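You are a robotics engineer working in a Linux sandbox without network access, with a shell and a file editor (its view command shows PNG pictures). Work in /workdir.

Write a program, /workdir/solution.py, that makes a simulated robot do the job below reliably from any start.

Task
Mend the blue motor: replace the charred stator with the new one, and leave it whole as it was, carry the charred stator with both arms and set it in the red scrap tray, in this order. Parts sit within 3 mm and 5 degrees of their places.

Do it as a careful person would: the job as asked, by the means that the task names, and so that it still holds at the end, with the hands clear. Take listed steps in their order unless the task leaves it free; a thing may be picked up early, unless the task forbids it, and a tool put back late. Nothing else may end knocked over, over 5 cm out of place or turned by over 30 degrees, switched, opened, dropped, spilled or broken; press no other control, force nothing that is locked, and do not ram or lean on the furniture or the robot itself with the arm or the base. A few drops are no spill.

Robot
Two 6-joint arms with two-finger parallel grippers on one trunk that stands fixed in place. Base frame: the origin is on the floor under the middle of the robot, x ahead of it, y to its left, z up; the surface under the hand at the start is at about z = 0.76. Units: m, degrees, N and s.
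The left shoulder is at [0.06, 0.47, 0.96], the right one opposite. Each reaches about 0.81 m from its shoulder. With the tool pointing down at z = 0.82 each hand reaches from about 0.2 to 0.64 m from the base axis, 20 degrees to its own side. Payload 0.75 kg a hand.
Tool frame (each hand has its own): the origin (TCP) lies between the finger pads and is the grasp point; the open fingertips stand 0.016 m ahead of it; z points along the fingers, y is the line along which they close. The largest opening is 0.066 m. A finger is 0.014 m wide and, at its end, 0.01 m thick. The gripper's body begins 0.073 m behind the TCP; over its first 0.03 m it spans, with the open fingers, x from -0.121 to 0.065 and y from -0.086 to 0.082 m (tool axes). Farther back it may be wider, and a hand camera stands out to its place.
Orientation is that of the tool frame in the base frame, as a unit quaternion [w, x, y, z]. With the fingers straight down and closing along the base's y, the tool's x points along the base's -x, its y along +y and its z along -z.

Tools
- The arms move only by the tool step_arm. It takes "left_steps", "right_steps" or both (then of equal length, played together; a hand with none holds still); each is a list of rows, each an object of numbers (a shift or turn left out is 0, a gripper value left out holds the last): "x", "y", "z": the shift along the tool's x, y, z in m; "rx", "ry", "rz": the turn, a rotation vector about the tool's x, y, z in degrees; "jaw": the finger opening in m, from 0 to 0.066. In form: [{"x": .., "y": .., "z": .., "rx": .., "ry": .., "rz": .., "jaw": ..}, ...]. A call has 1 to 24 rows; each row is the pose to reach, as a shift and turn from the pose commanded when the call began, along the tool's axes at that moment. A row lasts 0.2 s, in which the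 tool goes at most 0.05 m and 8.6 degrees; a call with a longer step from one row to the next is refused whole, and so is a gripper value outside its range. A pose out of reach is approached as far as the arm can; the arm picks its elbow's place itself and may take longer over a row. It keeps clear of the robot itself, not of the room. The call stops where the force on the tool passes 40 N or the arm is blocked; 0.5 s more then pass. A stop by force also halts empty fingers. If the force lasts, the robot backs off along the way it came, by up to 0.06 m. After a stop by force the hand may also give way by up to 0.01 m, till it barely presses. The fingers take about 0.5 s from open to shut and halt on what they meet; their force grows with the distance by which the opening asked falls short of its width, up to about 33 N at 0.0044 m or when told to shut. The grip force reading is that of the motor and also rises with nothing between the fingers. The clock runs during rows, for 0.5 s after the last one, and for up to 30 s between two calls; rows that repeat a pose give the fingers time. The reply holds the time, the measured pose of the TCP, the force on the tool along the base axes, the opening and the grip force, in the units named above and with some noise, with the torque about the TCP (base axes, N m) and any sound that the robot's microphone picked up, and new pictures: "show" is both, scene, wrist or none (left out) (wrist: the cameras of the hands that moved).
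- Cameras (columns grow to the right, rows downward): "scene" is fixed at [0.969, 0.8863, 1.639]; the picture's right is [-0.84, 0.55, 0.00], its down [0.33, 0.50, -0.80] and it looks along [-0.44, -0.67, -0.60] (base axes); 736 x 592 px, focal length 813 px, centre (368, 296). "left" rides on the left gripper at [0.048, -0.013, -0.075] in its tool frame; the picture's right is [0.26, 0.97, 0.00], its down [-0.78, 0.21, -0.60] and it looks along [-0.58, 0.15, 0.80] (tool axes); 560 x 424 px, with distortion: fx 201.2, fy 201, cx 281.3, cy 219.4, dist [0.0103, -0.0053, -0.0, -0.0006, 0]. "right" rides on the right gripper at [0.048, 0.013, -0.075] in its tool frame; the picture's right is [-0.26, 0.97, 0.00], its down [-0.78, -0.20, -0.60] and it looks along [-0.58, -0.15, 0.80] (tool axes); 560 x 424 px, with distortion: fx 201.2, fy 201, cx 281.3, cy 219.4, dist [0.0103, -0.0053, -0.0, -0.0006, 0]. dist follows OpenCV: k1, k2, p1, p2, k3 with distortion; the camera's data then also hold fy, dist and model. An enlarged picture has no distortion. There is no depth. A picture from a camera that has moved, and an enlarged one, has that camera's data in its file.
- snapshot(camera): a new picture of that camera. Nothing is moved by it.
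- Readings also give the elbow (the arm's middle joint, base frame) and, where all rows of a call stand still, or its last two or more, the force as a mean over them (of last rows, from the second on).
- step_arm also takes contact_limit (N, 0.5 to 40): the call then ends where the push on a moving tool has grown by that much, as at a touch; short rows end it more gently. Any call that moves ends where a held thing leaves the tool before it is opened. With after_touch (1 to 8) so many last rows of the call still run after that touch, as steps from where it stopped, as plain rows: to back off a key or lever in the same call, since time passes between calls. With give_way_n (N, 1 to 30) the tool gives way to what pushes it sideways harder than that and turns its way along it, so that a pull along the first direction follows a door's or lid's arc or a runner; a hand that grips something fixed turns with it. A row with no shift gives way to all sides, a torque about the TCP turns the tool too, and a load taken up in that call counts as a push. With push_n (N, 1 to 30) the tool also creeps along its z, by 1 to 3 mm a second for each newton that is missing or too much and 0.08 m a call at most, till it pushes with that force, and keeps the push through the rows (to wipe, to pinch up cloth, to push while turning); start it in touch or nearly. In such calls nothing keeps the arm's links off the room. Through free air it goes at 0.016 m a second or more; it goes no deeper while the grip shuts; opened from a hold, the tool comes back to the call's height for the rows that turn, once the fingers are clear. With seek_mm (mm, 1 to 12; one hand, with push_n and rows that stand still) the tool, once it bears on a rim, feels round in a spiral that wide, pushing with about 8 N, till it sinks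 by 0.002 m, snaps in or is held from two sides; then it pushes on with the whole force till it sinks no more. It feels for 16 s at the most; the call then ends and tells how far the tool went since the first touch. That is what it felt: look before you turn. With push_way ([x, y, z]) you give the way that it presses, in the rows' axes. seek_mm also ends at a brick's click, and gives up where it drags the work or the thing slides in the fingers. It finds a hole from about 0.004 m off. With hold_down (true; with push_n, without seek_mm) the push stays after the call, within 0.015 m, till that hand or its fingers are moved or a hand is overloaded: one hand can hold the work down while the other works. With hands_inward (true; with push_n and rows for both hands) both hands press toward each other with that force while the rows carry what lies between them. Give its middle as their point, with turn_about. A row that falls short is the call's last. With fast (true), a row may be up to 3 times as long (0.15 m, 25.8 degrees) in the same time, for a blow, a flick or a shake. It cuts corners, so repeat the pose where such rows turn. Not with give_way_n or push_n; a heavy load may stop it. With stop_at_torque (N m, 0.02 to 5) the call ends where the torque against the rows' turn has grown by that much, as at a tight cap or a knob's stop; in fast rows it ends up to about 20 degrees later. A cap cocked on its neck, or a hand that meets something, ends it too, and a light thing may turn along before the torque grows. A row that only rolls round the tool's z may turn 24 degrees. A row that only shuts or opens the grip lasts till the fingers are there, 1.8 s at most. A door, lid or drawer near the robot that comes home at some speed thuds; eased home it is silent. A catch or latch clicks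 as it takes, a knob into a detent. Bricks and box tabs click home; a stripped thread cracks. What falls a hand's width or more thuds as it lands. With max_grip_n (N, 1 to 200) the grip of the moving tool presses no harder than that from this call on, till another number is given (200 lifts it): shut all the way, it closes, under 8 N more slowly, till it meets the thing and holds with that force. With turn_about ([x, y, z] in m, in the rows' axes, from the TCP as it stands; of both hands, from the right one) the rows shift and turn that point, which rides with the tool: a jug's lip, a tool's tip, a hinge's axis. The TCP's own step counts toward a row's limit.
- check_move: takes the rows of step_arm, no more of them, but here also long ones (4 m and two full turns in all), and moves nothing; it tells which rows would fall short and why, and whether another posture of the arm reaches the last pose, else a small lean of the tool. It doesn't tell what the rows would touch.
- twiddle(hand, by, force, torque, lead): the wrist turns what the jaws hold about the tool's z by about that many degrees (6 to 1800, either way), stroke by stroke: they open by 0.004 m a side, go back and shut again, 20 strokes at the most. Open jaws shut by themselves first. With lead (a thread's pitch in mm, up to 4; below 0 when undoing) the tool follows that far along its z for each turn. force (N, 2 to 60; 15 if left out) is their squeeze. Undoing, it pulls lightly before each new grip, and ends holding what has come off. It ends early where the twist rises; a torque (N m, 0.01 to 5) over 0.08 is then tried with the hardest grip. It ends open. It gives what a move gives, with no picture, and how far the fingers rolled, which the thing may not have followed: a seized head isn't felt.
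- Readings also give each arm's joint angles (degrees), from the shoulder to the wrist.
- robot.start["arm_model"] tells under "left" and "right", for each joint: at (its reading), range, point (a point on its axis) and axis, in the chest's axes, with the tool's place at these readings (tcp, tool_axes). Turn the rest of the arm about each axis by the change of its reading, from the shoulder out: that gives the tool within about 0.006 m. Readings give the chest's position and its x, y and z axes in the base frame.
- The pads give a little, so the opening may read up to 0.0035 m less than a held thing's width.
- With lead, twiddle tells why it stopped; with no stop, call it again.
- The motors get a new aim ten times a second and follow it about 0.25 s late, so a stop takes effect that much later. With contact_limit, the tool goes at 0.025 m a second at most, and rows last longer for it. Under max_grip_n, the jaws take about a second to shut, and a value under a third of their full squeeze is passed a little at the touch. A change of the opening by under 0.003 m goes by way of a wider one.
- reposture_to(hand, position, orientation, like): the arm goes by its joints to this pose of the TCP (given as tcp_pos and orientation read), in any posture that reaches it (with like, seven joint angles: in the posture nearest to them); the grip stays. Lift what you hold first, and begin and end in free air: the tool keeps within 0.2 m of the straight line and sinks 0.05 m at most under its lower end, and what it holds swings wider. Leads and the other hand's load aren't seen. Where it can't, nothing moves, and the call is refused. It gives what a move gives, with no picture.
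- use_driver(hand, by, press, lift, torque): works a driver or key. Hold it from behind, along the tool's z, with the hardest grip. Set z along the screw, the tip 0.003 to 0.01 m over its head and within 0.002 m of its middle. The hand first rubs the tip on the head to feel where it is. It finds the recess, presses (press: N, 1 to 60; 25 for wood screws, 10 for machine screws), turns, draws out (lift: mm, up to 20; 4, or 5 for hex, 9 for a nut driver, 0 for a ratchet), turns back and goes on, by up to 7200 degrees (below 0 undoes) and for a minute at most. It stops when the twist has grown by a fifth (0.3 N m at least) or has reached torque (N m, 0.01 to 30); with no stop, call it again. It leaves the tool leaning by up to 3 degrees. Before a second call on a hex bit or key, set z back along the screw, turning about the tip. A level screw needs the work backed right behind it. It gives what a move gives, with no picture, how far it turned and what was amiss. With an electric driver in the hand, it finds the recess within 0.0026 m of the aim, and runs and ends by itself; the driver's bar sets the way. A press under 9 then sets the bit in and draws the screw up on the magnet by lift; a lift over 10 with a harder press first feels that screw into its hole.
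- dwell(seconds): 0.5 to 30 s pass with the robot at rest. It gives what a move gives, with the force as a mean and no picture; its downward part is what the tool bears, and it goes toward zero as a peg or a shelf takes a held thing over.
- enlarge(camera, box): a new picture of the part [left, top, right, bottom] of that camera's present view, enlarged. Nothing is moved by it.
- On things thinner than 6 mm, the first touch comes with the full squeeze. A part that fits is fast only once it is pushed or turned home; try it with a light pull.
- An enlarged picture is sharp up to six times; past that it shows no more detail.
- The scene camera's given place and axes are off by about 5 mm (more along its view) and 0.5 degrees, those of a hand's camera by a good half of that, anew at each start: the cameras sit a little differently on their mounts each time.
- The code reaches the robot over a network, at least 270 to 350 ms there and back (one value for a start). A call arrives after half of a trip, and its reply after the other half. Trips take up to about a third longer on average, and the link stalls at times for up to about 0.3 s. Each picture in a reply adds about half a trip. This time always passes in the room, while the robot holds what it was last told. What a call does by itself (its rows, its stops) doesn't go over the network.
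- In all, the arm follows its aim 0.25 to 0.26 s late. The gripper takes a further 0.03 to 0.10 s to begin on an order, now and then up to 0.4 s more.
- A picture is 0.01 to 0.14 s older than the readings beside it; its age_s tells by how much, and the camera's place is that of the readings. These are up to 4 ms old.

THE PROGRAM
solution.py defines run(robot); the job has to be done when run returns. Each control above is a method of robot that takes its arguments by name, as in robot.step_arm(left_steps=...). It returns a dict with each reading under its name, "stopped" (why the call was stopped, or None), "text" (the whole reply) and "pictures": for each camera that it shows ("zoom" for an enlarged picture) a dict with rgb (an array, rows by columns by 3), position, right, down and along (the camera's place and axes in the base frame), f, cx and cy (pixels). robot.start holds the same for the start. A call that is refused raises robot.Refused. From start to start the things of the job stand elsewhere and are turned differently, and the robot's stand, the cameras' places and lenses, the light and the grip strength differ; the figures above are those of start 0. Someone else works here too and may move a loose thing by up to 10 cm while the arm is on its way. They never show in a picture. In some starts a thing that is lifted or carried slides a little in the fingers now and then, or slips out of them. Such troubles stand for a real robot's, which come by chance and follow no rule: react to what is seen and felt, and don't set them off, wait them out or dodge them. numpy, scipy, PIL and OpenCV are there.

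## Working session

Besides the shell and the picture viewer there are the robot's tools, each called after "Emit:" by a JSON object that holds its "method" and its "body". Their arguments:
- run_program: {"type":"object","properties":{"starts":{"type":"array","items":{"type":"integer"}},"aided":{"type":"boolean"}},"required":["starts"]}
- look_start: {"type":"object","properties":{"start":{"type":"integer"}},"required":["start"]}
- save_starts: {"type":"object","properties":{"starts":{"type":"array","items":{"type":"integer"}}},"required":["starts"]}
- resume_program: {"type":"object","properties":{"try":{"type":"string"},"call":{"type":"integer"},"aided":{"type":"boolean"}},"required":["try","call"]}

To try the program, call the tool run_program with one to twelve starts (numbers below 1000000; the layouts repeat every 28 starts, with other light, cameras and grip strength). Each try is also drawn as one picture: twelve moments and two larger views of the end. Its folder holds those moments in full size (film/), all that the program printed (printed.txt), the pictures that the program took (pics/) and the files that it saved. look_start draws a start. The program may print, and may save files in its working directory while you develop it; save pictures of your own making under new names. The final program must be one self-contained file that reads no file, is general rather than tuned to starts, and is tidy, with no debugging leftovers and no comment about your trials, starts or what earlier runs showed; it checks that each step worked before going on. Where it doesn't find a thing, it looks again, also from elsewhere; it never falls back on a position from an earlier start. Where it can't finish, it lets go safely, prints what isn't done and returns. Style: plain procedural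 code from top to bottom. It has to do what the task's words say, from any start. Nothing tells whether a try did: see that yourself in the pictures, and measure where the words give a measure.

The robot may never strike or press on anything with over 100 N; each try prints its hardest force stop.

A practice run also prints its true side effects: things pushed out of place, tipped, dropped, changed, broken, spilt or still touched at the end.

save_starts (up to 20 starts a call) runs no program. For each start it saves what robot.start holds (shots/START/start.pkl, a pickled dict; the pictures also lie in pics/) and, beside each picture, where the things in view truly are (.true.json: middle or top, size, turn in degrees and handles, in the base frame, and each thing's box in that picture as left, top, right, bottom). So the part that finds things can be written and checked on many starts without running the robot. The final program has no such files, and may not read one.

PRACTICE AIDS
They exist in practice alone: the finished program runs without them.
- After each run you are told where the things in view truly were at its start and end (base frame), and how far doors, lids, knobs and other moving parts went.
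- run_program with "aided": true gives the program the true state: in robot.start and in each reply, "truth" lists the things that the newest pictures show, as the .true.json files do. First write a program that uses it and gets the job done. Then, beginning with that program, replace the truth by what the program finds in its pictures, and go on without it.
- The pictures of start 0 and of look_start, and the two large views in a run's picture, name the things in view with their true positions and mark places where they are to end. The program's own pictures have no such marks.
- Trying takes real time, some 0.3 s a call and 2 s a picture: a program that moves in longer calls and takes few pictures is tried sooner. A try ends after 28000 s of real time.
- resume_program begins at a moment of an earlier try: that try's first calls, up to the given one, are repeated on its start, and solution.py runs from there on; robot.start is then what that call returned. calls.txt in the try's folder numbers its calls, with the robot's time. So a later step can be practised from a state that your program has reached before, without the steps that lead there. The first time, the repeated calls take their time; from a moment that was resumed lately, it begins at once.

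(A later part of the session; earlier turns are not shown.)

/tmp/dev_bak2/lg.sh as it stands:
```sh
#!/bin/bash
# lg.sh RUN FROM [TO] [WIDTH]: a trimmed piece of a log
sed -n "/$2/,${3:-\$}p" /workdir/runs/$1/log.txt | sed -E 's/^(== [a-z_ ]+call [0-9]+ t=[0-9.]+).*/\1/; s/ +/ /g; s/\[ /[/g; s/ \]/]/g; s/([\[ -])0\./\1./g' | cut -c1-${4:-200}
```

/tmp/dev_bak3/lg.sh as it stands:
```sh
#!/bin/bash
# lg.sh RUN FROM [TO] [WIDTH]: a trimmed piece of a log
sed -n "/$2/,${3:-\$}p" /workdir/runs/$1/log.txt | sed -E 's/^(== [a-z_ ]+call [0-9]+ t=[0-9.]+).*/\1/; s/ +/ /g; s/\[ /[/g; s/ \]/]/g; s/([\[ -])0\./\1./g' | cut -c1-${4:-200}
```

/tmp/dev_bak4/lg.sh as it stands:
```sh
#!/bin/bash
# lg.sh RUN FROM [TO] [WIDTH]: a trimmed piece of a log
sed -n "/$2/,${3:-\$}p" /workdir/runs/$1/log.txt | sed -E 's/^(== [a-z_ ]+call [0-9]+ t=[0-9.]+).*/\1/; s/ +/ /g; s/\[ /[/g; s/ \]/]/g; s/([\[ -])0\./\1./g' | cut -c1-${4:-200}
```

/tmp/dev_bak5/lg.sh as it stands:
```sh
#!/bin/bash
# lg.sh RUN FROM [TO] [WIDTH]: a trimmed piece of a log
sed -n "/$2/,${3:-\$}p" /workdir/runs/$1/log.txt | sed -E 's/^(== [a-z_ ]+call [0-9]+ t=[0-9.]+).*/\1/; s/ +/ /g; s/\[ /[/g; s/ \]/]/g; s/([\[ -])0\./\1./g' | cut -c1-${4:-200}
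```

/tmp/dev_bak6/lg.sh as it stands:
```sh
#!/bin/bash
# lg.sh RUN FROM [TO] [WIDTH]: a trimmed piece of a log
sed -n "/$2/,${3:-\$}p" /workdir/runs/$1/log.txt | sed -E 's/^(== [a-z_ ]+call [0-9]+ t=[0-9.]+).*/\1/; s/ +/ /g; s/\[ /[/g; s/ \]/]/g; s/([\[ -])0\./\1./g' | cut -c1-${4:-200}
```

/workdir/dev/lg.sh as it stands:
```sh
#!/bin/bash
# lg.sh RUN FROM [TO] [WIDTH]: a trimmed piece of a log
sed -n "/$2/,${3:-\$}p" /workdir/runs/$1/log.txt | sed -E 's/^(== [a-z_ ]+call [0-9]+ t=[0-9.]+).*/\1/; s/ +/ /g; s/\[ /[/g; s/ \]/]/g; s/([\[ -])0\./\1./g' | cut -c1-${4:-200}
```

```bash
cd /workdir; ls runs | tail -5; ls runs/051_start28; dev/lg.sh 051_start28 "DROP 0.115" "" 170 | grep -vE "fingers |^down" | head -80; tail -20 runs/051_start28/printed.txt
```

```text
049_start108
049_start109
049_start110
049_start24
051_start28
calls.txt
film
film.png
log.txt
pics
printed.txt
solution.py
states.pkl
v052.jpg
v053.jpg
v054.jpg
v055.jpg
v056.jpg
v057.jpg
v058.jpg
v059.jpg
v060.jpg
v061.jpg
v062.jpg
v063.jpg
v064.jpg
v065.jpg
v066.jpg
v067.jpg
v068.jpg
v069.jpg
v070.jpg
v071.jpg
v072.jpg
v073.jpg
v074.jpg
v075.jpg
v076.jpg
v077.jpg
v078.jpg
v079.jpg
v080.jpg
v081.jpg
v082.jpg
v083.jpg
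v084.jpg
v085.jpg
v086.jpg
v087.jpg
v088.jpg
v089.jpg
v090.jpg
v091.jpg
v092.jpg
v093.jpg
v094.jpg
v095.jpg
v096.jpg
v097.jpg
v098.jpg
v099.jpg
v100.jpg
v101.jpg
v102.jpg
v103.jpg
v104.jpg
v105.jpg
v106.jpg
v107.jpg
v108.jpg
v109.jpg
v110.jpg
v111.jpg
v112.jpg
v113.jpg
v114.jpg
v115.jpg
v116.jpg
v117.jpg
v118.jpg
v119.jpg
v120.jpg
v121.jpg
v122.jpg
v123.jpg
v124.jpg
v125.jpg
v126.jpg
v127.jpg
v128.jpg
v129.jpg
v130.jpg
v131.jpg
v132.jpg
v133.jpg
v134.jpg
v135.jpg
v136.jpg
v137.jpg
v138.jpg
v139.jpg
v140.jpg
v141.jpg
v142.jpg
v143.jpg
v144.jpg
v145.jpg
v146.jpg
v147.jpg
v148.jpg
v149.jpg
v150.jpg
v151.jpg
v152.jpg
v153.jpg
v154.jpg
v155.jpg
v156.jpg
v157.jpg
v158.jpg
v159.jpg
v160.jpg
v161.jpg
v162.jpg
v163.jpg
v164.jpg
v165.jpg
v166.jpg
v167.jpg
v168.jpg
v169.jpg
v170.jpg
v171.jpg
DROP .115 150 {'name': 'blue fan top cover', 'centre': [.466, -.039, .83], 'size': [.196, .196, .044], 'yaw': -121.0, 'tilt': 2, 'foot_top_z': [.804, .855]} bott [.435 -.
== rescue call 376 t=646.8
 V 94 c377 scene cover .61 .62 .62 [.4423 -.0636 .774] lean [. -.]
 V 95 c378 scene cover .56 .53 .53 [.4314 -.153 .7937] lean [. .]
 V 96 c380 scene cover .63 .60 .62 [.4369 -.0696 .7652] lean [. .]
 V 97 c381 scene cover .75 .71 .78 [.4582 -.0432 .8022] lean [. .]
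 V 98 c382 scene cover .65 .64 .62 [.4496 -.0548 .7868] lean [. .]
 V 99 c383 scene cover 1.26 [.4615 -.0396 .8094] lean [.7 2.]
 V 100 c383 scene cover 1.25 [.4609 -.0404 .8084] lean [.8 2.1]
 V 101 c383 scene cover 1.26 [.4614 -.0398 .8092] lean [.8 2.]
 V 102 c383 scene cover 1.26 [.4614 -.0397 .8092] lean [.8 2.]
 V 103 c383 scene cover 1.26 [.4613 -.0399 .8091] lean [.8 2.]
 V 104 c383 scene cover 1.25 [.4612 -.04 .8089] lean [.8 2.]
 FOUND cover [.4615 -.0396 .8094] y0.0 t2.1 T top [.466 -.039 .808] y-121 t2
rescue 15
 V 105 c386 hand cover 1.19 [.4651 -.0378 .8093] lean [.7 1.6]
 V 106 c388 hand cover 1.21 [.4658 -.0394 .8091] lean [.5 2.1]
 V 107 c390 hand cover 1.12 [.4648 -.0382 .809] lean [.6 1.9]
hub r t=680.4 p=[.4648 -.0358 .8558] a=[-13 1 0] F=[5 4 5] o=0.0428 lag=[2 1 8] w=62 26.4
 g 396 [.4624 -.0394 .8248] r F[-3 -3 -7] lag[5 5 32] o42.7 T top [.463 -.042 .824] y-120 t3 | bott [.435 -.157 .76] y-86 t0
 g 397 [.463 -.0372 .8399] r F[9 11 -6] lag[4 3 33] o42.7 T top [.464 -.039 .838] y-119 t1 | bott [.435 -.157 .76] y-86 t0
 g 398 [.4614 -.0386 .8515] r F[1 2 -8] lag[5 3 36] o42.7 T top [.462 -.041 .85] y-120 t1 | bott [.435 -.157 .76] y-86 t0
 g 399 [.4618 -.0391 .8639] r F[4 4 -7] lag[5 3 36] o42.7 T top [.463 -.041 .863] y-120 t1 | bott [.435 -.157 .76] y-86 t0
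 g 400 [.4624 -.0385 .8795] r F[-1 -1 -8] lag[5 2 32] o42.7 T top [.463 -.041 .878] y-120 t1 | bott [.435 -.157 .76] y-86 t0
 g 401 [.463 -.0384 .8943] r F[1 0 -7] lag[5 2 33] o42.7 T top [.464 -.04 .893] y-119 t1 | bott [.435 -.157 .76] y-86 t0
 g 402 [.4647 -.0385 .9164] r F[-5 -6 -7] lag[3 1 26] o42.7 T top [.465 -.04 .915] y-119 t1 | bott [.435 -.157 .76] y-86 t0
 g 403 [.4662 -.0378 .9417] r F[8 8 0] lag[1 0 21] o42.7 T top [.468 -.039 .94] y-134 t2 | bott [.435 -.157 .76] y-86 t0
 g 405 [.4906 -.3362 .9401] r F[11 3 -2] lag[1 0 18] o42.7 T top [.492 -.335 .94] y-135 t2 | bott [.435 -.157 .76] y-86 t0
 g 406 [.494 -.3804 .937] r F[10 2 -2] lag[1 0 17] o42.7 T top [.496 -.38 .936] y-135 t3 | bott [.435 -.157 .76] y-86 t0
 g 407 [.4926 -.382 .8125] r F[2 0 0] lag[2 2 5] o42.7 T top [.496 -.383 .812] y-136 t4 | bott [.435 -.157 .76] y-86 t0
 g 408 [.4904 -.3808 .7848] r F[-4 -1 0] lag[5 2 8] o42.7 T top [.493 -.383 .784] y-136 t2 | bott [.435 -.157 .76] y-86 t0
 g 409 [.4941 -.3786 .7658] r F[1 0 0] lag[4 1 5] o42.7 T top [.497 -.381 .765] y-136 t3 | bott [.435 -.157 .76] y-86 t0
 g 410 [.4945 -.3794 .7616] r F[0 -1 3] lag[4 0 3] o42.1 T top [.497 -.382 .761] y-136 t1 | bott [.435 -.157 .76] y-86 t0
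 g 411 [.4964 -.3787 .7607] r F[-6 -2 13] lag[2 -1 -2] o42.5 T top [.499 -.381 .76] y-135 t0 | bott [.435 -.157 .76] y-86 t0
 g 412 [.4974 -.3786 .7604] r F[-12 -2 21] lag[-1 -2 -8] o42.5 T top [.5 -.381 .76] y-135 t0 | bott [.435 -.157 .76] y-86 t0
== rescue call 414 t=722.0
 V 108 c417 scene cover 1.31 [.4929 -.3763 .7643] lean [.1 .1]
 FOUND cover [.4908 -.3812 .76] y-15.5 t0.1 T top [.499 -.381 .76] y-135 t0
RESULT True 1 top [.499 -.381 .76] y-135 t0 | bott [.435 -.157 .76] y-86 t0 | new [.435 -.157 .7645] y-85 t0
 V 109 c418 scene housing 1.27 [.4308 -.1539 .7641] lean [.1 .]
 FOUND housing [.4285 -.1574 .76] y-86.0 t0.1 T bott [.435 -.157 .76] y-86 t0
 V 110 c419 scene cover 1.31 [.4929 -.3763 .7643] lean [.1 .1]
 FOUND cover [.4908 -.3813 .76] y-15.5 t0.1 T top [.499 -.381 .76] y-135 t0
 V 111 c422 hand cover 1.21 [.4967 -.3822 .7626] lean [.7 .9]
 V 112 c424 hand cover 1.22 [.4966 -.3792 .7614] lean [.9 -.]
 V 113 c426 hand cover 1.19 [.4981 -.3788 .761] lean [. -.3]
hub r t=751.2 p=[.5061 -.3777 .8078] a=[-12 -3 -17] F=[-1 0 22] o=0.0425 lag=[-6 -2 -11] w=37 25.4
 V 114 c436 scene cover 1.14 [.4986 -.3772 .7637] lean [.1 .1]
 FOUND gripped cover [.4967 -.3815 .76] y-16.0 t0.2 T top [.505 -.381 .76] y-136 t0
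 g 437 [.4799 -.3852 .7773] r F[0 0 -8] lag[11 2 21] o42.4 T top [.487 -.385 .777] y-135 t1 | bott [.435 -.157 .76] y-86 t0
 g 438 [.4921 -.3827 .8027] r F[3 1 -8] lag[10 2 23] o42.4 T top [.501 -.382 .802] y-136 t3 | bott [.435 -.157 .76] y-86 t0
 g 439 [.4963 -.3822 .8269] r F[0 0 -8] lag[9 2 24] o42.4 T top [.506 -.381 .826] y-135 t4 | bott [.435 -.157 .76] y-86 t0
 g 440 [.4975 -.3818 .8524] r F[1 1 -9] lag[8 2 23] o42.4 T top [.507 -.38 .852] y-135 t4 | bott [.435 -.157 .76] y-86 t0
 g 441 [.499 -.3812 .8764] r F[1 0 -9] lag[6 2 24] o42.4 T top [.508 -.379 .876] y-135 t4 | bott [.435 -.157 .76] y-86 t0
 g 442 [.4985 -.3807 .9] r F[1 -1 -9] lag[5 1 24] o42.4 T top [.508 -.379 .9] y-135 t4 | bott [.435 -.157 .76] y-86 t0
 g 443 [.4979 -.3809 .924] r F[0 1 -8] lag[4 1 24] o42.4 T top [.507 -.378 .923] y-135 t4 | bott [.435 -.157 .76] y-86 t0
 g 444 [.4541 -.1744 .9366] r F[-7 -6 -5] lag[5 3 13] o42.4 T top [.463 -.173 .935] y-135 t4 | bott [.435 -.157 .76] y-86 t0
 g 445 [.4549 -.1702 .9363] r F[-9 -7 -6] lag[5 2 14] o42.4 T top [.463 -.169 .935] y-134 t3 | bott [.435 -.157 .76] y-86 t0
DROP .03 45 {'name': 'blue fan top cover', 'centre': [.495, -.179, .853], 'size': [.196, .196, .044], 'yaw': -123.0, 'tilt': 55, 'foot_top_z': [.736, .971]} bott [.435 -.
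== rescue call 449 t=781.7
 V 115 c450 scene cover .34 [.4322 -.172 .7662] lean [-. .]
 V 116 c451 scene cover .31 [.4427 -.1694 .8003] lean [. .]
 V 117 c453 scene cover .17 [.4083 -.227 .7584] lean [-. -.]
 V 118 c454 scene cover .33 [.432 -.1708 .7646] lean [-. .]
 V 119 c455 scene cover .19 [.378 -.279 .7472] lean [-. -.]
 V 120 c456 scene cover 1.17 [.4741 -.1691 .8453] lean [44.1 -16.]
 V 121 c456 scene cover 1.18 [.4741 -.1691 .8453] lean [44.1 -16.]
 V 122 c456 scene cover .28 [.4612 -.1348 .8453] lean [42.5 11.4]
 V 123 c456 scene cover 1.19 [.4729 -.1713 .843] lean [44.1 -15.9]
 V 124 c456 scene cover 1.18 [.4737 -.1699 .8445] lean [44.1 -15.9]
 V 125 c456 scene cover 1.19 [.4733 -.1705 .8438] lean [44.1 -15.9]
 FOUND cover [.4733 -.1705 .8438] y12.2 t55.0 T top [.495 -.179 .831] y-123 t55
rescue 40
 V 126 c459 hand cover .97 .98 .97 [.4747 -.1744 .836] lean [44.4 -15.9]
 V 127 c461 hand cover 1.02 [.4746 -.1739 .8353] lean [44.3 -15.6]
 V 128 c463 hand cover 1.06 [.4739 -.1724 .8362] lean [44. -16.]
hub r t=813.0 p=[.5071 -.1891 .8663] a=[-12 -41 17] F=[6 1 0] o=0.0427 lag=[-1 8 13] w=73 25.0
 g 472 [.5182 -.1895 .8521] r F[-10 -3 -5] lag[5 2 16] o42.7 T top [.504 -.181 .865] y-124 t52 | bott [.434 -.157 .76] y-86 t0
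 g 473 [.5185 -.1897 .8687] r F[1 1 -8] lag[5 3 31] o42.7 T top [.504 -.181 .882] y-125 t54 | bott [.434 -.157 .76] y-86 t0
 g 474 [.5193 -.1892 .8879] r F[9 2 -6] lag[4 2 29] o42.7 T top [.505 -.18 .901] y-126 t53 | bott [.434 -.157 .76] y-86 t0
```

```bash
cd /workdir/dev; wc -l p*.py dbg.py; cat p0*.py p1*.py
```

```text
   12 p0_head.py
  423 p1_vision.py
   24 p2_camera.py
  198 p3_motion.py
  202 p4_look.py
  315 p5_hands.py
  442 p6_job.py
   22 pops.py
   60 dbg.py
 1698 total
"""Mend the blue fan motor and take the charred stator to the scrap tray with both arms."""
import re

import cv2
import numpy as np
from scipy.ndimage import gaussian_filter1d, minimum_filter1d
from scipy.spatial.transform import Rotation

UP = np.array([0.0, 0.0, 1.0])
BENCH = 0.76
IN_MOTOR, ON_REST, IN_TRAY = 0.765, 0.781, 0.764    # the heights of a stator's foot
ON_MOTOR = 0.796                                    # and of the cover's, when it is home


# ---------------------------------------------------------------- geometry
# A pose is a pair (point, rotation matrix). A part's origin is the middle of its foot.

def unit(v):
    return v / (np.linalg.norm(v, axis=-1, keepdims=True) + 1e-12)


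def spin(vector):
    return Rotation.from_rotvec(vector).as_matrix()


def about_z(degrees):
    return spin(UP * np.radians(degrees))


def swing(a, b):
    """The smallest rotation that takes the direction a to the direction b."""
    axis = np.cross(a, b)
    return spin(unit(axis) * np.arctan2(np.linalg.norm(axis), a @ b))


def compose(a, b):
    return a[0] + a[1] @ b[0], a[1] @ b[1]


def inverse(a):
    return -a[1].T @ a[0], a[1].T


def angle_between(a, b):
    return np.degrees(np.arccos(np.clip(unit(a) @ unit(b), -1, 1)))


def wrap(degrees, period=360):
    return (degrees + period / 2) % period - period / 2


def heading(v):
    return np.degrees(np.arctan2(v[1], v[0]))


def flat(v):
    return np.array([v[0], v[1], 0.0])


def project(cam, points):
    d = points - cam["position"]
    depth = np.maximum(d @ cam["along"], 1e-3)
    x, y = d @ cam["right"] / depth, d @ cam["down"] / depth
    if "dist" in cam:
        k1, k2, p1, p2, _ = cam["dist"]
        r2 = np.minimum(x * x + y * y, 4.0)
        gain = 1 + k1 * r2 + k2 * r2 * r2
        x, y = (x * gain + 2 * p1 * x * y + p2 * (r2 + 2 * x * x),
                y * gain + p1 * (r2 + 2 * y * y) + 2 * p2 * x * y)
    return np.stack([cam["cx"] + cam["f"] * x, cam["cy"] + cam.get("fy", cam["f"]) * y], -1)


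def sample(image, uv):
    """Bilinear values of an image at pixel places of any shape; zero outside it."""
    points = uv.reshape(-1, 2).astype(np.float32)
    count = len(points)
    padded = np.zeros((-(-max(count, 1) // 1024) * 1024, 2), np.float32)
    padded[:count] = points
    values = cv2.remap(image, padded.reshape(-1, 1024, 2), None, cv2.INTER_LINEAR)
    return values.reshape((-1,) + image.shape[2:])[:count].reshape(uv.shape[:-1] + image.shape[2:])


# ---------------------------------------------------------------- the parts' shapes
# circles: (radius, height, weight); walls: (radius, bottom, top, weight);
# solid: cones (bottom, top, lower radius, upper radius) that hide what lies behind;
# paint: rings (radius, height, colour, weight) that show that colour (or, weighted below zero, don't).

COVER = dict(
    circles=[(0.098, 0.0058, 1), (0.0846, 0.0137, 0.7), (0.0859, 0.0072, 0.5), (0.0496, 0.0275, 1),
             (0.0216, 0.0429, 2), (0.0218, 0.0328, 1), (0.0097, 0.044, 3)],
    walls=[(0.022, 0.033, 0.043, 1)],
    solid=[(0, 0.0058, 0.098, 0.098), (0.0058, 0.0137, 0.0859, 0.0846), (0.0137, 0.0275, 0.0846, 0.0496),
           (0.0275, 0.0328, 0.0496, 0.0218), (0.0328, 0.0435, 0.0218, 0.0216)],
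    paint=[(0.092, 0.006, "blue", 1), (0.075, 0.017, "blue", 1), (0.058, 0.024, "blue", 1),
           (0.036, 0.030, "blue", 1), (0.112, 0.005, "blue", -1)])
SHAFT_IN_COVER = dict(circles=[(0.0073, 0.112, 2), (0.0038, 0.1135, 1)], walls=[(0.0075, 0.046, 0.111, 1.5)],
                      solid=[(0.044, 0.112, 0.0075, 0.0075)], paint=[])
MOTOR = {key: COVER[key] + SHAFT_IN_COVER[key] for key in COVER}
HOUSING = dict(
    circles=[(0.098, 0.0355, 1), (0.082, 0.0363, 0.7), (0.081, 0.0446, 1), (0.0703, 0.0458, 1)],
    walls=[],
    solid=[(0, 0.022, 0.03, 0.086), (0.022, 0.032, 0.086, 0.086), (0.032, 0.036, 0.098, 0.098),
           (0.036, 0.045, 0.082, 0.081)],
    paint=[(0.075, 0.045, "pink", 3), (0.090, 0.036, "pink", -1), (0.062, 0.045, "pink", -1)])
STATOR = dict(
    circles=[(0.0669, 0.0377, 1), (0.0669, 0.0199, 0.7), (0.0496, 0.0436, 0.4), (0.0174, 0.0689, 1.5),
             (0.0149, 0.0695, 1), (0.0174, 0.0592, 1), (0.0073, 0.1436, 2), (0.0038, 0.145, 1.5)],
    walls=[(0.0075, 0.072, 0.142, 2), (0.0175, 0.06, 0.068, 1), (0.0669, 0.021, 0.037, 1)],
    solid=[(0, 0.02, 0.0175, 0.0175), (0.02, 0.0377, 0.0669, 0.0669), (0.0377, 0.042, 0.064, 0.061),
           (0.059, 0.069, 0.0174, 0.0174), (0.042, 0.1436, 0.0075, 0.0075)],
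    paint=[(0.057, 0.042, "copper", 1), (0.041, 0.041, "copper", 2), (0.026, 0.038, "copper", -1),
           (0.08, 0.037, "copper", -1)])
SEATED = dict(  # a stator in the housing
    circles=STATOR["circles"] + [(radius, height - 0.005, weight) for radius, height, weight in HOUSING["circles"]],
    walls=STATOR["walls"], paint=STATOR["paint"] + [(0.075, 0.04, "pink", 2)],
    solid=STATOR["solid"] + [(bottom - 0.005, top - 0.005, *radii) for bottom, top, *radii in HOUSING["solid"]])


def square(half_x, half_y, height, weight, corner=0.0):
    """The four sides of a level rectangle, as lines that stop short of its corners."""
    return [line for side in (-1, 1) for line in (
        ((side * half_x, corner - half_y, height), (side * half_x, half_y - corner, height), weight),
        ((corner - half_x, side * half_y, height), (half_x - corner, side * half_y, height), weight))]


def frame(half_x, half_y, height):
    """Points along the sides of a level rectangle."""
    return np.concatenate([np.linspace(a, b, 9)[:-1] for a, b, _ in square(half_x, half_y, height, 0, 0.01)])


TRAY = dict(
    circles=[], walls=[], solid=[], paint=[], blocks=[(0.1, 0.095, 0, 0.035)],
    lines=square(0.1, 0.095, 0.035, 1, 0.015) + square(0.0985, 0.0935, 0.002, 1, 0.015),
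    patches=[(frame(0.096, 0.091, 0.034), "red", 1), (frame(0.101, 0.096, 0.008), "red", 1),
             (frame(0.05, 0.05, 0.035), "red", 0.5), (frame(0.105, 0.1, 0), "red", -1),
             (frame(0.105, 0.1, 0.037), "red", -1)])
REST = dict(
    circles=[(0.0165, 0.03, 2)], walls=[], solid=[], paint=[], blocks=[(0.05, 0.05, 0, 0.03)],
    lines=square(0.05, 0.05, 0.03, 1) + square(0.05, 0.05, 0.001, 0.5),
    patches=[(frame(0.043, 0.043, 0.03), "wood", 1), (frame(0.028, 0.028, 0.03), "wood", 0.5),
             (frame(0.056, 0.056, 0), "wood", -1), (frame(0.056, 0.056, 0.032), "wood", -1)])


def circle(radius, height, count):
    a = np.linspace(0, 2 * np.pi, count, endpoint=False)
    return (np.stack([radius * np.cos(a), radius * np.sin(a), np.full(count, height)], 1),
            np.stack([-np.sin(a), np.cos(a), np.zeros(count)], 1))


def hidden_by(shape, pose, points, eye):
    """Which of the points a part hides from the eye."""
    points, eye = (points - pose[0]) @ pose[1], (eye - pose[0]) @ pose[1]
    way = eye - points
    length = np.linalg.norm(way, axis=1, keepdims=True)
    steps = np.minimum(np.arange(0.002, 0.24, 0.002)[None], length)
    ray = points[:, None] + steps[..., None] * (way / length)[:, None]
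    r, z = np.hypot(ray[..., 0], ray[..., 1]), ray[..., 2]
    inside = np.zeros(r.shape, bool)
    for z0, z1, r0, r1 in shape["solid"]:
        inside |= (z > z0) & (z < z1 - 0.0007) & (r < r0 + (r1 - r0) * (z - z0) / (z1 - z0) - 0.0007)
    for half_x, half_y, z0, z1 in shape.get("blocks", []):
        inside |= ((abs(ray[..., 0]) < half_x - 0.001) & (abs(ray[..., 1]) < half_y - 0.001)
                   & (z > z0) & (z < z1 - 0.001))
    return inside.any(1)


def visible(view, shape, pose, local, others):
    """Which of a part's points a view shows. The others are shapes, each with its offset and its turn."""
    world = pose[0] + local @ pose[1].T
    eye = view["position"]
    seen = (sample(view["clear"], project(view, world)) > 0.99) & ((world - eye) @ view["along"] > 0.015)
    for other, (offset, turn) in [(shape, (0, pose[1]))] + list(others):
        seen &= ~hidden_by(other, (pose[0] + offset, turn), world, eye)
    return seen


def outline(view, shape, pose, others=()):
    """Points, tangents and weights of the part's edges that this view shows."""
    eye = (view["position"] - pose[0]) @ pose[1]
    pieces = []
    for radius, height, weight in shape["circles"]:
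        pieces.append(circle(radius, height, int(14 + radius * 750)) + (weight,))
    lines = list(shape.get("lines", []))
    for radius, z0, z1, weight in shape["walls"]:
        distance = np.hypot(eye[0], eye[1])
        if distance > radius * 1.5:
            for side in (-1, 1):
                a = np.arctan2(eye[1], eye[0]) + side * np.arccos(radius / distance)
                x, y = radius * np.cos(a), radius * np.sin(a)
                lines.append(((x, y, z0), (x, y, z1), weight))
    for a, b, weight in lines:
        a, b = np.array(a), np.array(b)
        count = int(3 + np.linalg.norm(b - a) / shape.get("pitch", 0.005))
        pieces.append((np.linspace(a, b, count), np.tile(unit(b - a), (count, 1)), weight))
    points, tangents = (np.concatenate([piece[k] for piece in pieces]) for k in (0, 1))
    weights = np.concatenate([np.full(len(piece[0]), float(piece[2])) for piece in pieces])
    seen = visible(view, shape, pose, points, others)
    return points[seen], tangents[seen], weights[seen]


def paint_points(view, shape, pose, others=()):
    """Points of the part that this view shows, with each one's colour index and weight."""
    rings = [(circle(radius, height, 36)[0], colour, weight) for radius, height, colour, weight in shape["paint"]]
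    rings += shape.get("patches", [(np.zeros((0, 3)), "red", 0)])
    points = np.concatenate([ring[0] for ring in rings])
    colours = np.concatenate([np.full(len(ring[0]), ring[1]) for ring in rings])
    weights = np.concatenate([np.full(len(ring[0]), float(ring[2])) for ring in rings])
    seen = visible(view, shape, pose, points + UP * 0.002, others)
    if "blocks" in shape:
        world = placed(pose, points)
        seen &= (weights > 0) | ~hidden_by(shape, pose, world, 2 * world - view["position"])
    return points[seen], colours[seen], weights[seen]


# ---------------------------------------------------------------- pictures
# Colours: (hue in degrees, hue spread, least and greatest saturation).

COLOURS = dict(blue=(213, 16, 0.25, 1.0), pink=(352, 20, 0.11, 0.58), copper=(20, 12, 0.42, 1.0),
               red=(4, 12, 0.33, 1.0), wood=(33, 9, 0.42, 1.0), lead=(356, 11, 0.45, 1.0))


def prepare(picture):
    """A picture with the maps that the fitting needs."""
    view = dict(picture)
    rgb = picture["rgb"].astype(np.float32) / 255
    view["tone"] = cv2.GaussianBlur(np.sqrt(rgb + 0.01), (0, 0), 0.7)
    dx, dy = cv2.Sobel(view["tone"], -1, 1, 0) / 8, cv2.Sobel(view["tone"], -1, 0, 1) / 8
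    xx, yy, xy = (dx * dx).sum(2), (dy * dy).sum(2), (dx * dy).sum(2)
    strength = cv2.GaussianBlur(xx + yy, (0, 0), 1.5) + 0.012 ** 2
    view["edges"] = np.dstack([xx - yy, 2 * xy]) / strength[..., None]
    smooth = cv2.GaussianBlur(rgb, (0, 0), 1.0)
    hue, saturation, value = cv2.split(cv2.cvtColor(smooth, cv2.COLOR_RGB2HSV))
    for colour, (middle, spread, low, high) in COLOURS.items():
        view[colour] = (np.clip(2 - abs(wrap(hue - middle)) / spread * 1.3, 0, 1)
                        * np.clip((saturation - low) / 0.1 + 0.5, 0, 1)
                        * np.clip((high - saturation) / 0.1 + 0.5 + (high == 1), 0, 1)
                        * np.clip(value / 0.1 - 0.5, 0, 1))
    view["clear"] = np.zeros(rgb.shape[:2], np.float32)
    view["clear"][2:-2, 2:-2] = 1
    return view


def blurred(view, name, blur):
    if (name, blur) not in view:
        view[name, blur] = cv2.GaussianBlur(view[name], (0, 0), blur)
    return view[name, blur]


def nudge(pose, steps):
    """Poses shifted by steps[..., :3] and turned by steps[..., 3:] about the part's middle."""
    turn = spin(steps[..., 3:]) @ pose[1]
    return pose[0] + (pose[1][:, 2] - turn[..., 2]) * 0.04 + steps[..., :3], turn


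def placed(poses, local):
    return poses[0][..., None, :] + local @ np.swapaxes(poses[1], -1, -2)


def pixel_slopes(view, pose, steps, points):
    """Where points of a nudged part lie in the picture, and how they move with each further step."""
    uv = project(view, placed(nudge(pose, steps + np.eye(7, 6, -1) * 1e-5), points))
    return uv[0], (uv[1:] - uv[0]) / 1e-5


def edge_normals(view, pose, points, tangents):
    along = project(view, placed(pose, points + tangents * 1e-4)) - project(view, placed(pose, points))
    return unit(along)[:, ::-1] * [1, -1]


def doubt(view, pose, shift, rise, lean, aim, turn=0):
    """Covariance of a part's pose: its own shift, rise (m), lean and turn, and the camera's aim (degrees)."""
    arm = np.cross(pose[0] + UP * 0.04 - view["position"], np.eye(3))
    camera = np.vstack([arm, np.eye(3)]) * np.radians(aim)
    own = np.r_[shift, shift, rise, np.radians([lean, lean, turn])] + 1e-5
    return camera @ camera.T + np.diag(own ** 2)


def search(view, shape, pose, cover, others, random):
    """The nudge of a guessed pose that suits the picture best, by an annealed random search."""
    prior, parents, reach, rounds = np.linalg.inv(cover), np.zeros((1, 6)), None, 0
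    while reach is None or reach > 0.8:
        if rounds % 3 == 0:
            centre = parents[0]
            points, tangents, weights = outline(view, shape, nudge(pose, centre), others)
            spots, colours, tints = paint_points(view, shape, nudge(pose, centre), others)
            if len(points) < 12:
                break
            uv, slopes = pixel_slopes(view, pose, centre, np.vstack([points, spots]))
            n, count = edge_normals(view, nudge(pose, centre), points, tangents), len(points)
            facing = np.stack([n[:, 0] ** 2 - n[:, 1] ** 2, 2 * n[:, 0] * n[:, 1]], 1) * weights[:, None]
            across = (slopes[:, :count] * n).sum(-1)
            metric = across * weights @ across.T / weights.sum()
            reach = reach or 2 * np.sqrt(np.trace(metric @ cover)) + 1
        spread = np.linalg.cholesky(np.linalg.inv(prior * (1 + 0.3 * rounds) + metric / reach ** 2))
        size = 1500 if rounds < 3 else 500
        steps = parents[random.integers(len(parents), size=size)] + random.standard_normal((size, 6)) @ spread.T
        steps[:len(parents)] = parents
        moved = (uv.ravel() + (steps - centre) @ slopes.reshape(6, -1)).reshape(size, -1, 2)
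        blur = int(np.clip(2 ** np.round(np.log2(reach * 0.35)), 1, 8))
        score = (sample(blurred(view, "edges", blur), moved[:, :count]).reshape(size, -1) @ facing.ravel()
                 * blur ** 0.7 / max(weights.sum(), 30))
        for colour in set(colours):
            pick = np.flatnonzero(colours == colour)
            score += (sample(blurred(view, colour, blur), moved[:, count + pick]) @ tints[pick]
                      / max(tints[tints > 0].sum(), 20))
        score -= 0.004 * (steps @ prior * steps).sum(1)
        parents = steps[np.argsort(-score)[:16]]
        reach, rounds = reach * 0.72, rounds + 1
    return parents[0]


def edge_offsets(view, uv, normals, reach):
    """How far along its normal each point's edge lies, in pixels, and how clear it is."""
    t = np.arange(-reach - 1.0, reach + 1.01, 0.5)
    line = uv[:, None] + t[None, :, None] * normals[:, None]
    side = normals[:, None, ::-1] * [1, -1]
    tone = sum(sample(view["tone"], line + k * side) for k in (-1.5, 0, 1.5)) / 3
    slope = np.linalg.norm(tone[:, 2:] - tone[:, :-2], axis=-1)
    before, at, after = slope[:, :-2], slope[:, 1:-1], slope[:, 2:]
    t = t[2:-2]
    merit = np.where((at >= before) & (at > after), np.sqrt(at) * np.exp(-(t / reach) ** 2), 0)
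    rows, k = np.arange(len(uv)), merit.argmax(1)
    before, at, after = before[rows, k], at[rows, k], after[rows, k]
    offset = t[k] + 0.25 * np.clip((after - before) / (2 * at - before - after + 1e-9), -1, 1)
    return offset, np.where(merit[rows, k] > 0, np.clip(at / 0.02 - 0.3, 0, 1), 0)


def polish(view, shape, guess, cover, others, total):
    """Draws a nudged pose onto the picture's edges; tells it and its merit: how well edges and paint bear it out."""
    pose, prior, share = nudge(guess, total), np.linalg.inv(cover), 0.0
    scale = np.clip(view["f"] / np.linalg.norm(pose[0] + UP * 0.04 - view["position"]) / 1800, 1, 2)
    points, tangents, weights = outline(view, shape, pose, others)
    if len(points) < 12:
        return pose, 0.0
    for reach in (3, 3, 2, 2):
        uv, slopes = pixel_slopes(view, guess, total, points)
        normals = edge_normals(view, pose, points, tangents)
        offset, clear = edge_offsets(view, uv, normals, np.round(reach * scale))
        across, step = (slopes * normals).sum(-1), np.zeros(6)
        for _ in range(4):
            miss = (offset - step @ across) / scale
            w = weights * clear / (1 + (miss / (0.3 * reach)) ** 2) / (3 * scale) ** 2
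            step = np.linalg.solve(across * w @ across.T + prior, across * w @ offset - prior @ total)
        total = total + step
        pose = nudge(guess, total)
        share = (weights * clear) @ (abs(miss) < 1.0) / max(weights.sum(), 40)
    spots, colours, tints = paint_points(view, shape, pose, others)
    uv = project(view, placed(pose, spots))
    paint = sum(sample(view[colour], uv[colours == colour]) @ tints[colours == colour] for colour in set(colours))
    return pose, share + 0.4 * min(paint / max(tints[tints > 0].sum(), 20), share)


def fit(view, shape, guess, cover, others=()):
    """A part's pose in a picture and its merit; the best of three searches where the first is doubtful."""
    fits, random = [], np.random.default_rng(0)
    while not fits or len(fits) < 3 and 0.35 < max(merit for _, merit in fits) < 1:
        fits.append(polish(view, shape, guess, cover, others, search(view, shape, guess, cover, others, random)))
    show(view, [(shape, max(fits, key=lambda found: found[1])[0])], shape_name(shape), *[m for _, m in fits])  #D
    return max(fits, key=lambda found: found[1])


def round_about(view, image, pose, radius, height):
    """An image's values on a ring of a part, for every half degree."""
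    return sample(image, project(view, placed(pose, circle(radius, height, 720)[0])))


def ring_blur(values, degrees):
    return gaussian_filter1d(values, 2 * degrees, mode="wrap")


def turn_by_holes(view, shape, pose, others=()):
    """How far a cover or the housing is turned from a pose, by the three holes in its flange, and how clearly."""
    height, tone, dark = 0.036 if shape is HOUSING else 0.005, np.log(view["tone"].mean(-1)), []
    for radius in (0.09, 0.091, 0.092):
        on, outside = (ring_blur(round_about(view, tone, pose, r, height), 0.5) for r in (radius, radius + 0.004))
        dark.append(np.minimum.reduce([np.roll(on, 6), np.roll(on, -6), outside + 0.05]) - on)
    seen = visible(view, shape, pose, circle(0.091, height + 0.001, 720)[0], others)
    score = ring_blur((np.clip(np.max(dark, 0), 0, None) * seen).reshape(3, -1).sum(0), 0.5)
    rival = np.roll(score, -score.argmax())[12:-12].max()
    return wrap(score.argmax() / 2 - 90, 120), score.max() / (rival + 0.01)


def turn_by_leads(view, pose, others=()):
    """How far a stator is turned from a pose, by its fourteen coils and its two red leads, and how clearly."""
    copper = round_about(view, view["copper"], pose, 0.058, 0.043)
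    seen = visible(view, STATOR, pose, circle(0.058, 0.044, 720)[0], others)
    wave = (copper - copper.mean()) * seen @ np.exp(14j * np.radians(np.arange(720) / 2))
    turns, score = (np.angle(-wave, deg=True) + 360 * np.arange(14)) / 14, np.zeros(14)
    for radius, height, spread in ((0.03, 0.046, 16), (0.035, 0.047, 15), (0.04, 0.047, 14.5), (0.044, 0.046, 14)):
        seen = minimum_filter1d(visible(view, STATOR, pose, circle(radius, height, 720)[0], others), 21, mode="wrap")
        red = np.clip(ring_blur(round_about(view, view["lead"], pose, radius, height), 3) * 4, 0, 1)
        for side in (-1, 1):
            score += (red - 0.5 * seen)[np.round(2 * (turns + side * spread)).astype(int) % 720]
    return wrap(turns[score.argmax()]), np.diff(np.sort(score))[-1]


def likely_places(view, shape, height):
    """The places on the bench where a part's colours show best, the best first."""
    feet = np.stack(np.meshgrid(np.arange(0.32, 0.74, 0.006), np.arange(-0.6, 0.5, 0.006), height), -1).reshape(-1, 3)
    whole = dict(view, clear=np.ones_like(view["clear"]))
    middle = view["position"] + view["along"] * (height - view["position"][2]) / view["along"][2]
    spots, colours, tints = paint_points(whole, shape, (middle, about_z(90)))
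    uv = project(view, feet[:, None] + spots @ about_z(90).T)
    score = sum(sample(view[colour], uv[:, colours == colour]) @ tints[colours == colour] for colour in set(colours))
    places = []
    while len(places) < 3 and score.max() > 0.12 * tints[tints > 0].sum():
        places.append(feet[score.argmax()])
        score[np.linalg.norm(feet - places[-1], axis=1) < 0.08] = 0
    return places


def likely_falls(view, foot):
    """The poses of a cover fallen on an open motor at a place that suit a picture's colours best."""
    def blueness(pose):
        spots, _, tints = paint_points(view, COVER, pose)
        return sample(view["blue"], project(view, placed(pose, spots))) @ tints

    falls = [(0, 0.075, 5), (0, 0.111, 17), (0, 0.115, 45), (0.053, 0.079, 54), (0.09, 0.05, 33), (0.125, 0.028, 17),
             (0.17, 0.02, 12)]      # how far out and up it lies, and how much it leans
    poses = [(foot + about_z(way) @ [out, 0, up], spin(about_z(way)[:, 1] * np.radians(lean)))
             for out, up, lean in falls for way in range(0, 360, 20)]
    return sorted(poses, key=blueness)[-6:]


def bench_edge(view):
    """The x of the bench's near edge: the line across the picture with dark floor on one side of it."""
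    x, y = np.meshgrid(np.arange(0.28, 0.56, 0.002), np.arange(-0.5, 0.35, 0.01), indexing="ij")
    best = (0, None)
    for slope in np.arange(-0.04, 0.041, 0.005):
        uv = project(view, np.stack([x + slope * y, y, np.full(x.shape, BENCH)], -1))
        tone, seen = sample(view["tone"], uv).min(-1), sample(view["clear"], uv) > 0.99
        step = (np.clip(tone[4:] - tone[:-4], 0, 0.3) * seen[4:] * seen[:-4]).sum(1)
        step = np.convolve(step, [1, 2, 1], "same")
        best = max(best, (step.max(), x[step.argmax() + 2, 0]))
    return best[1]
```

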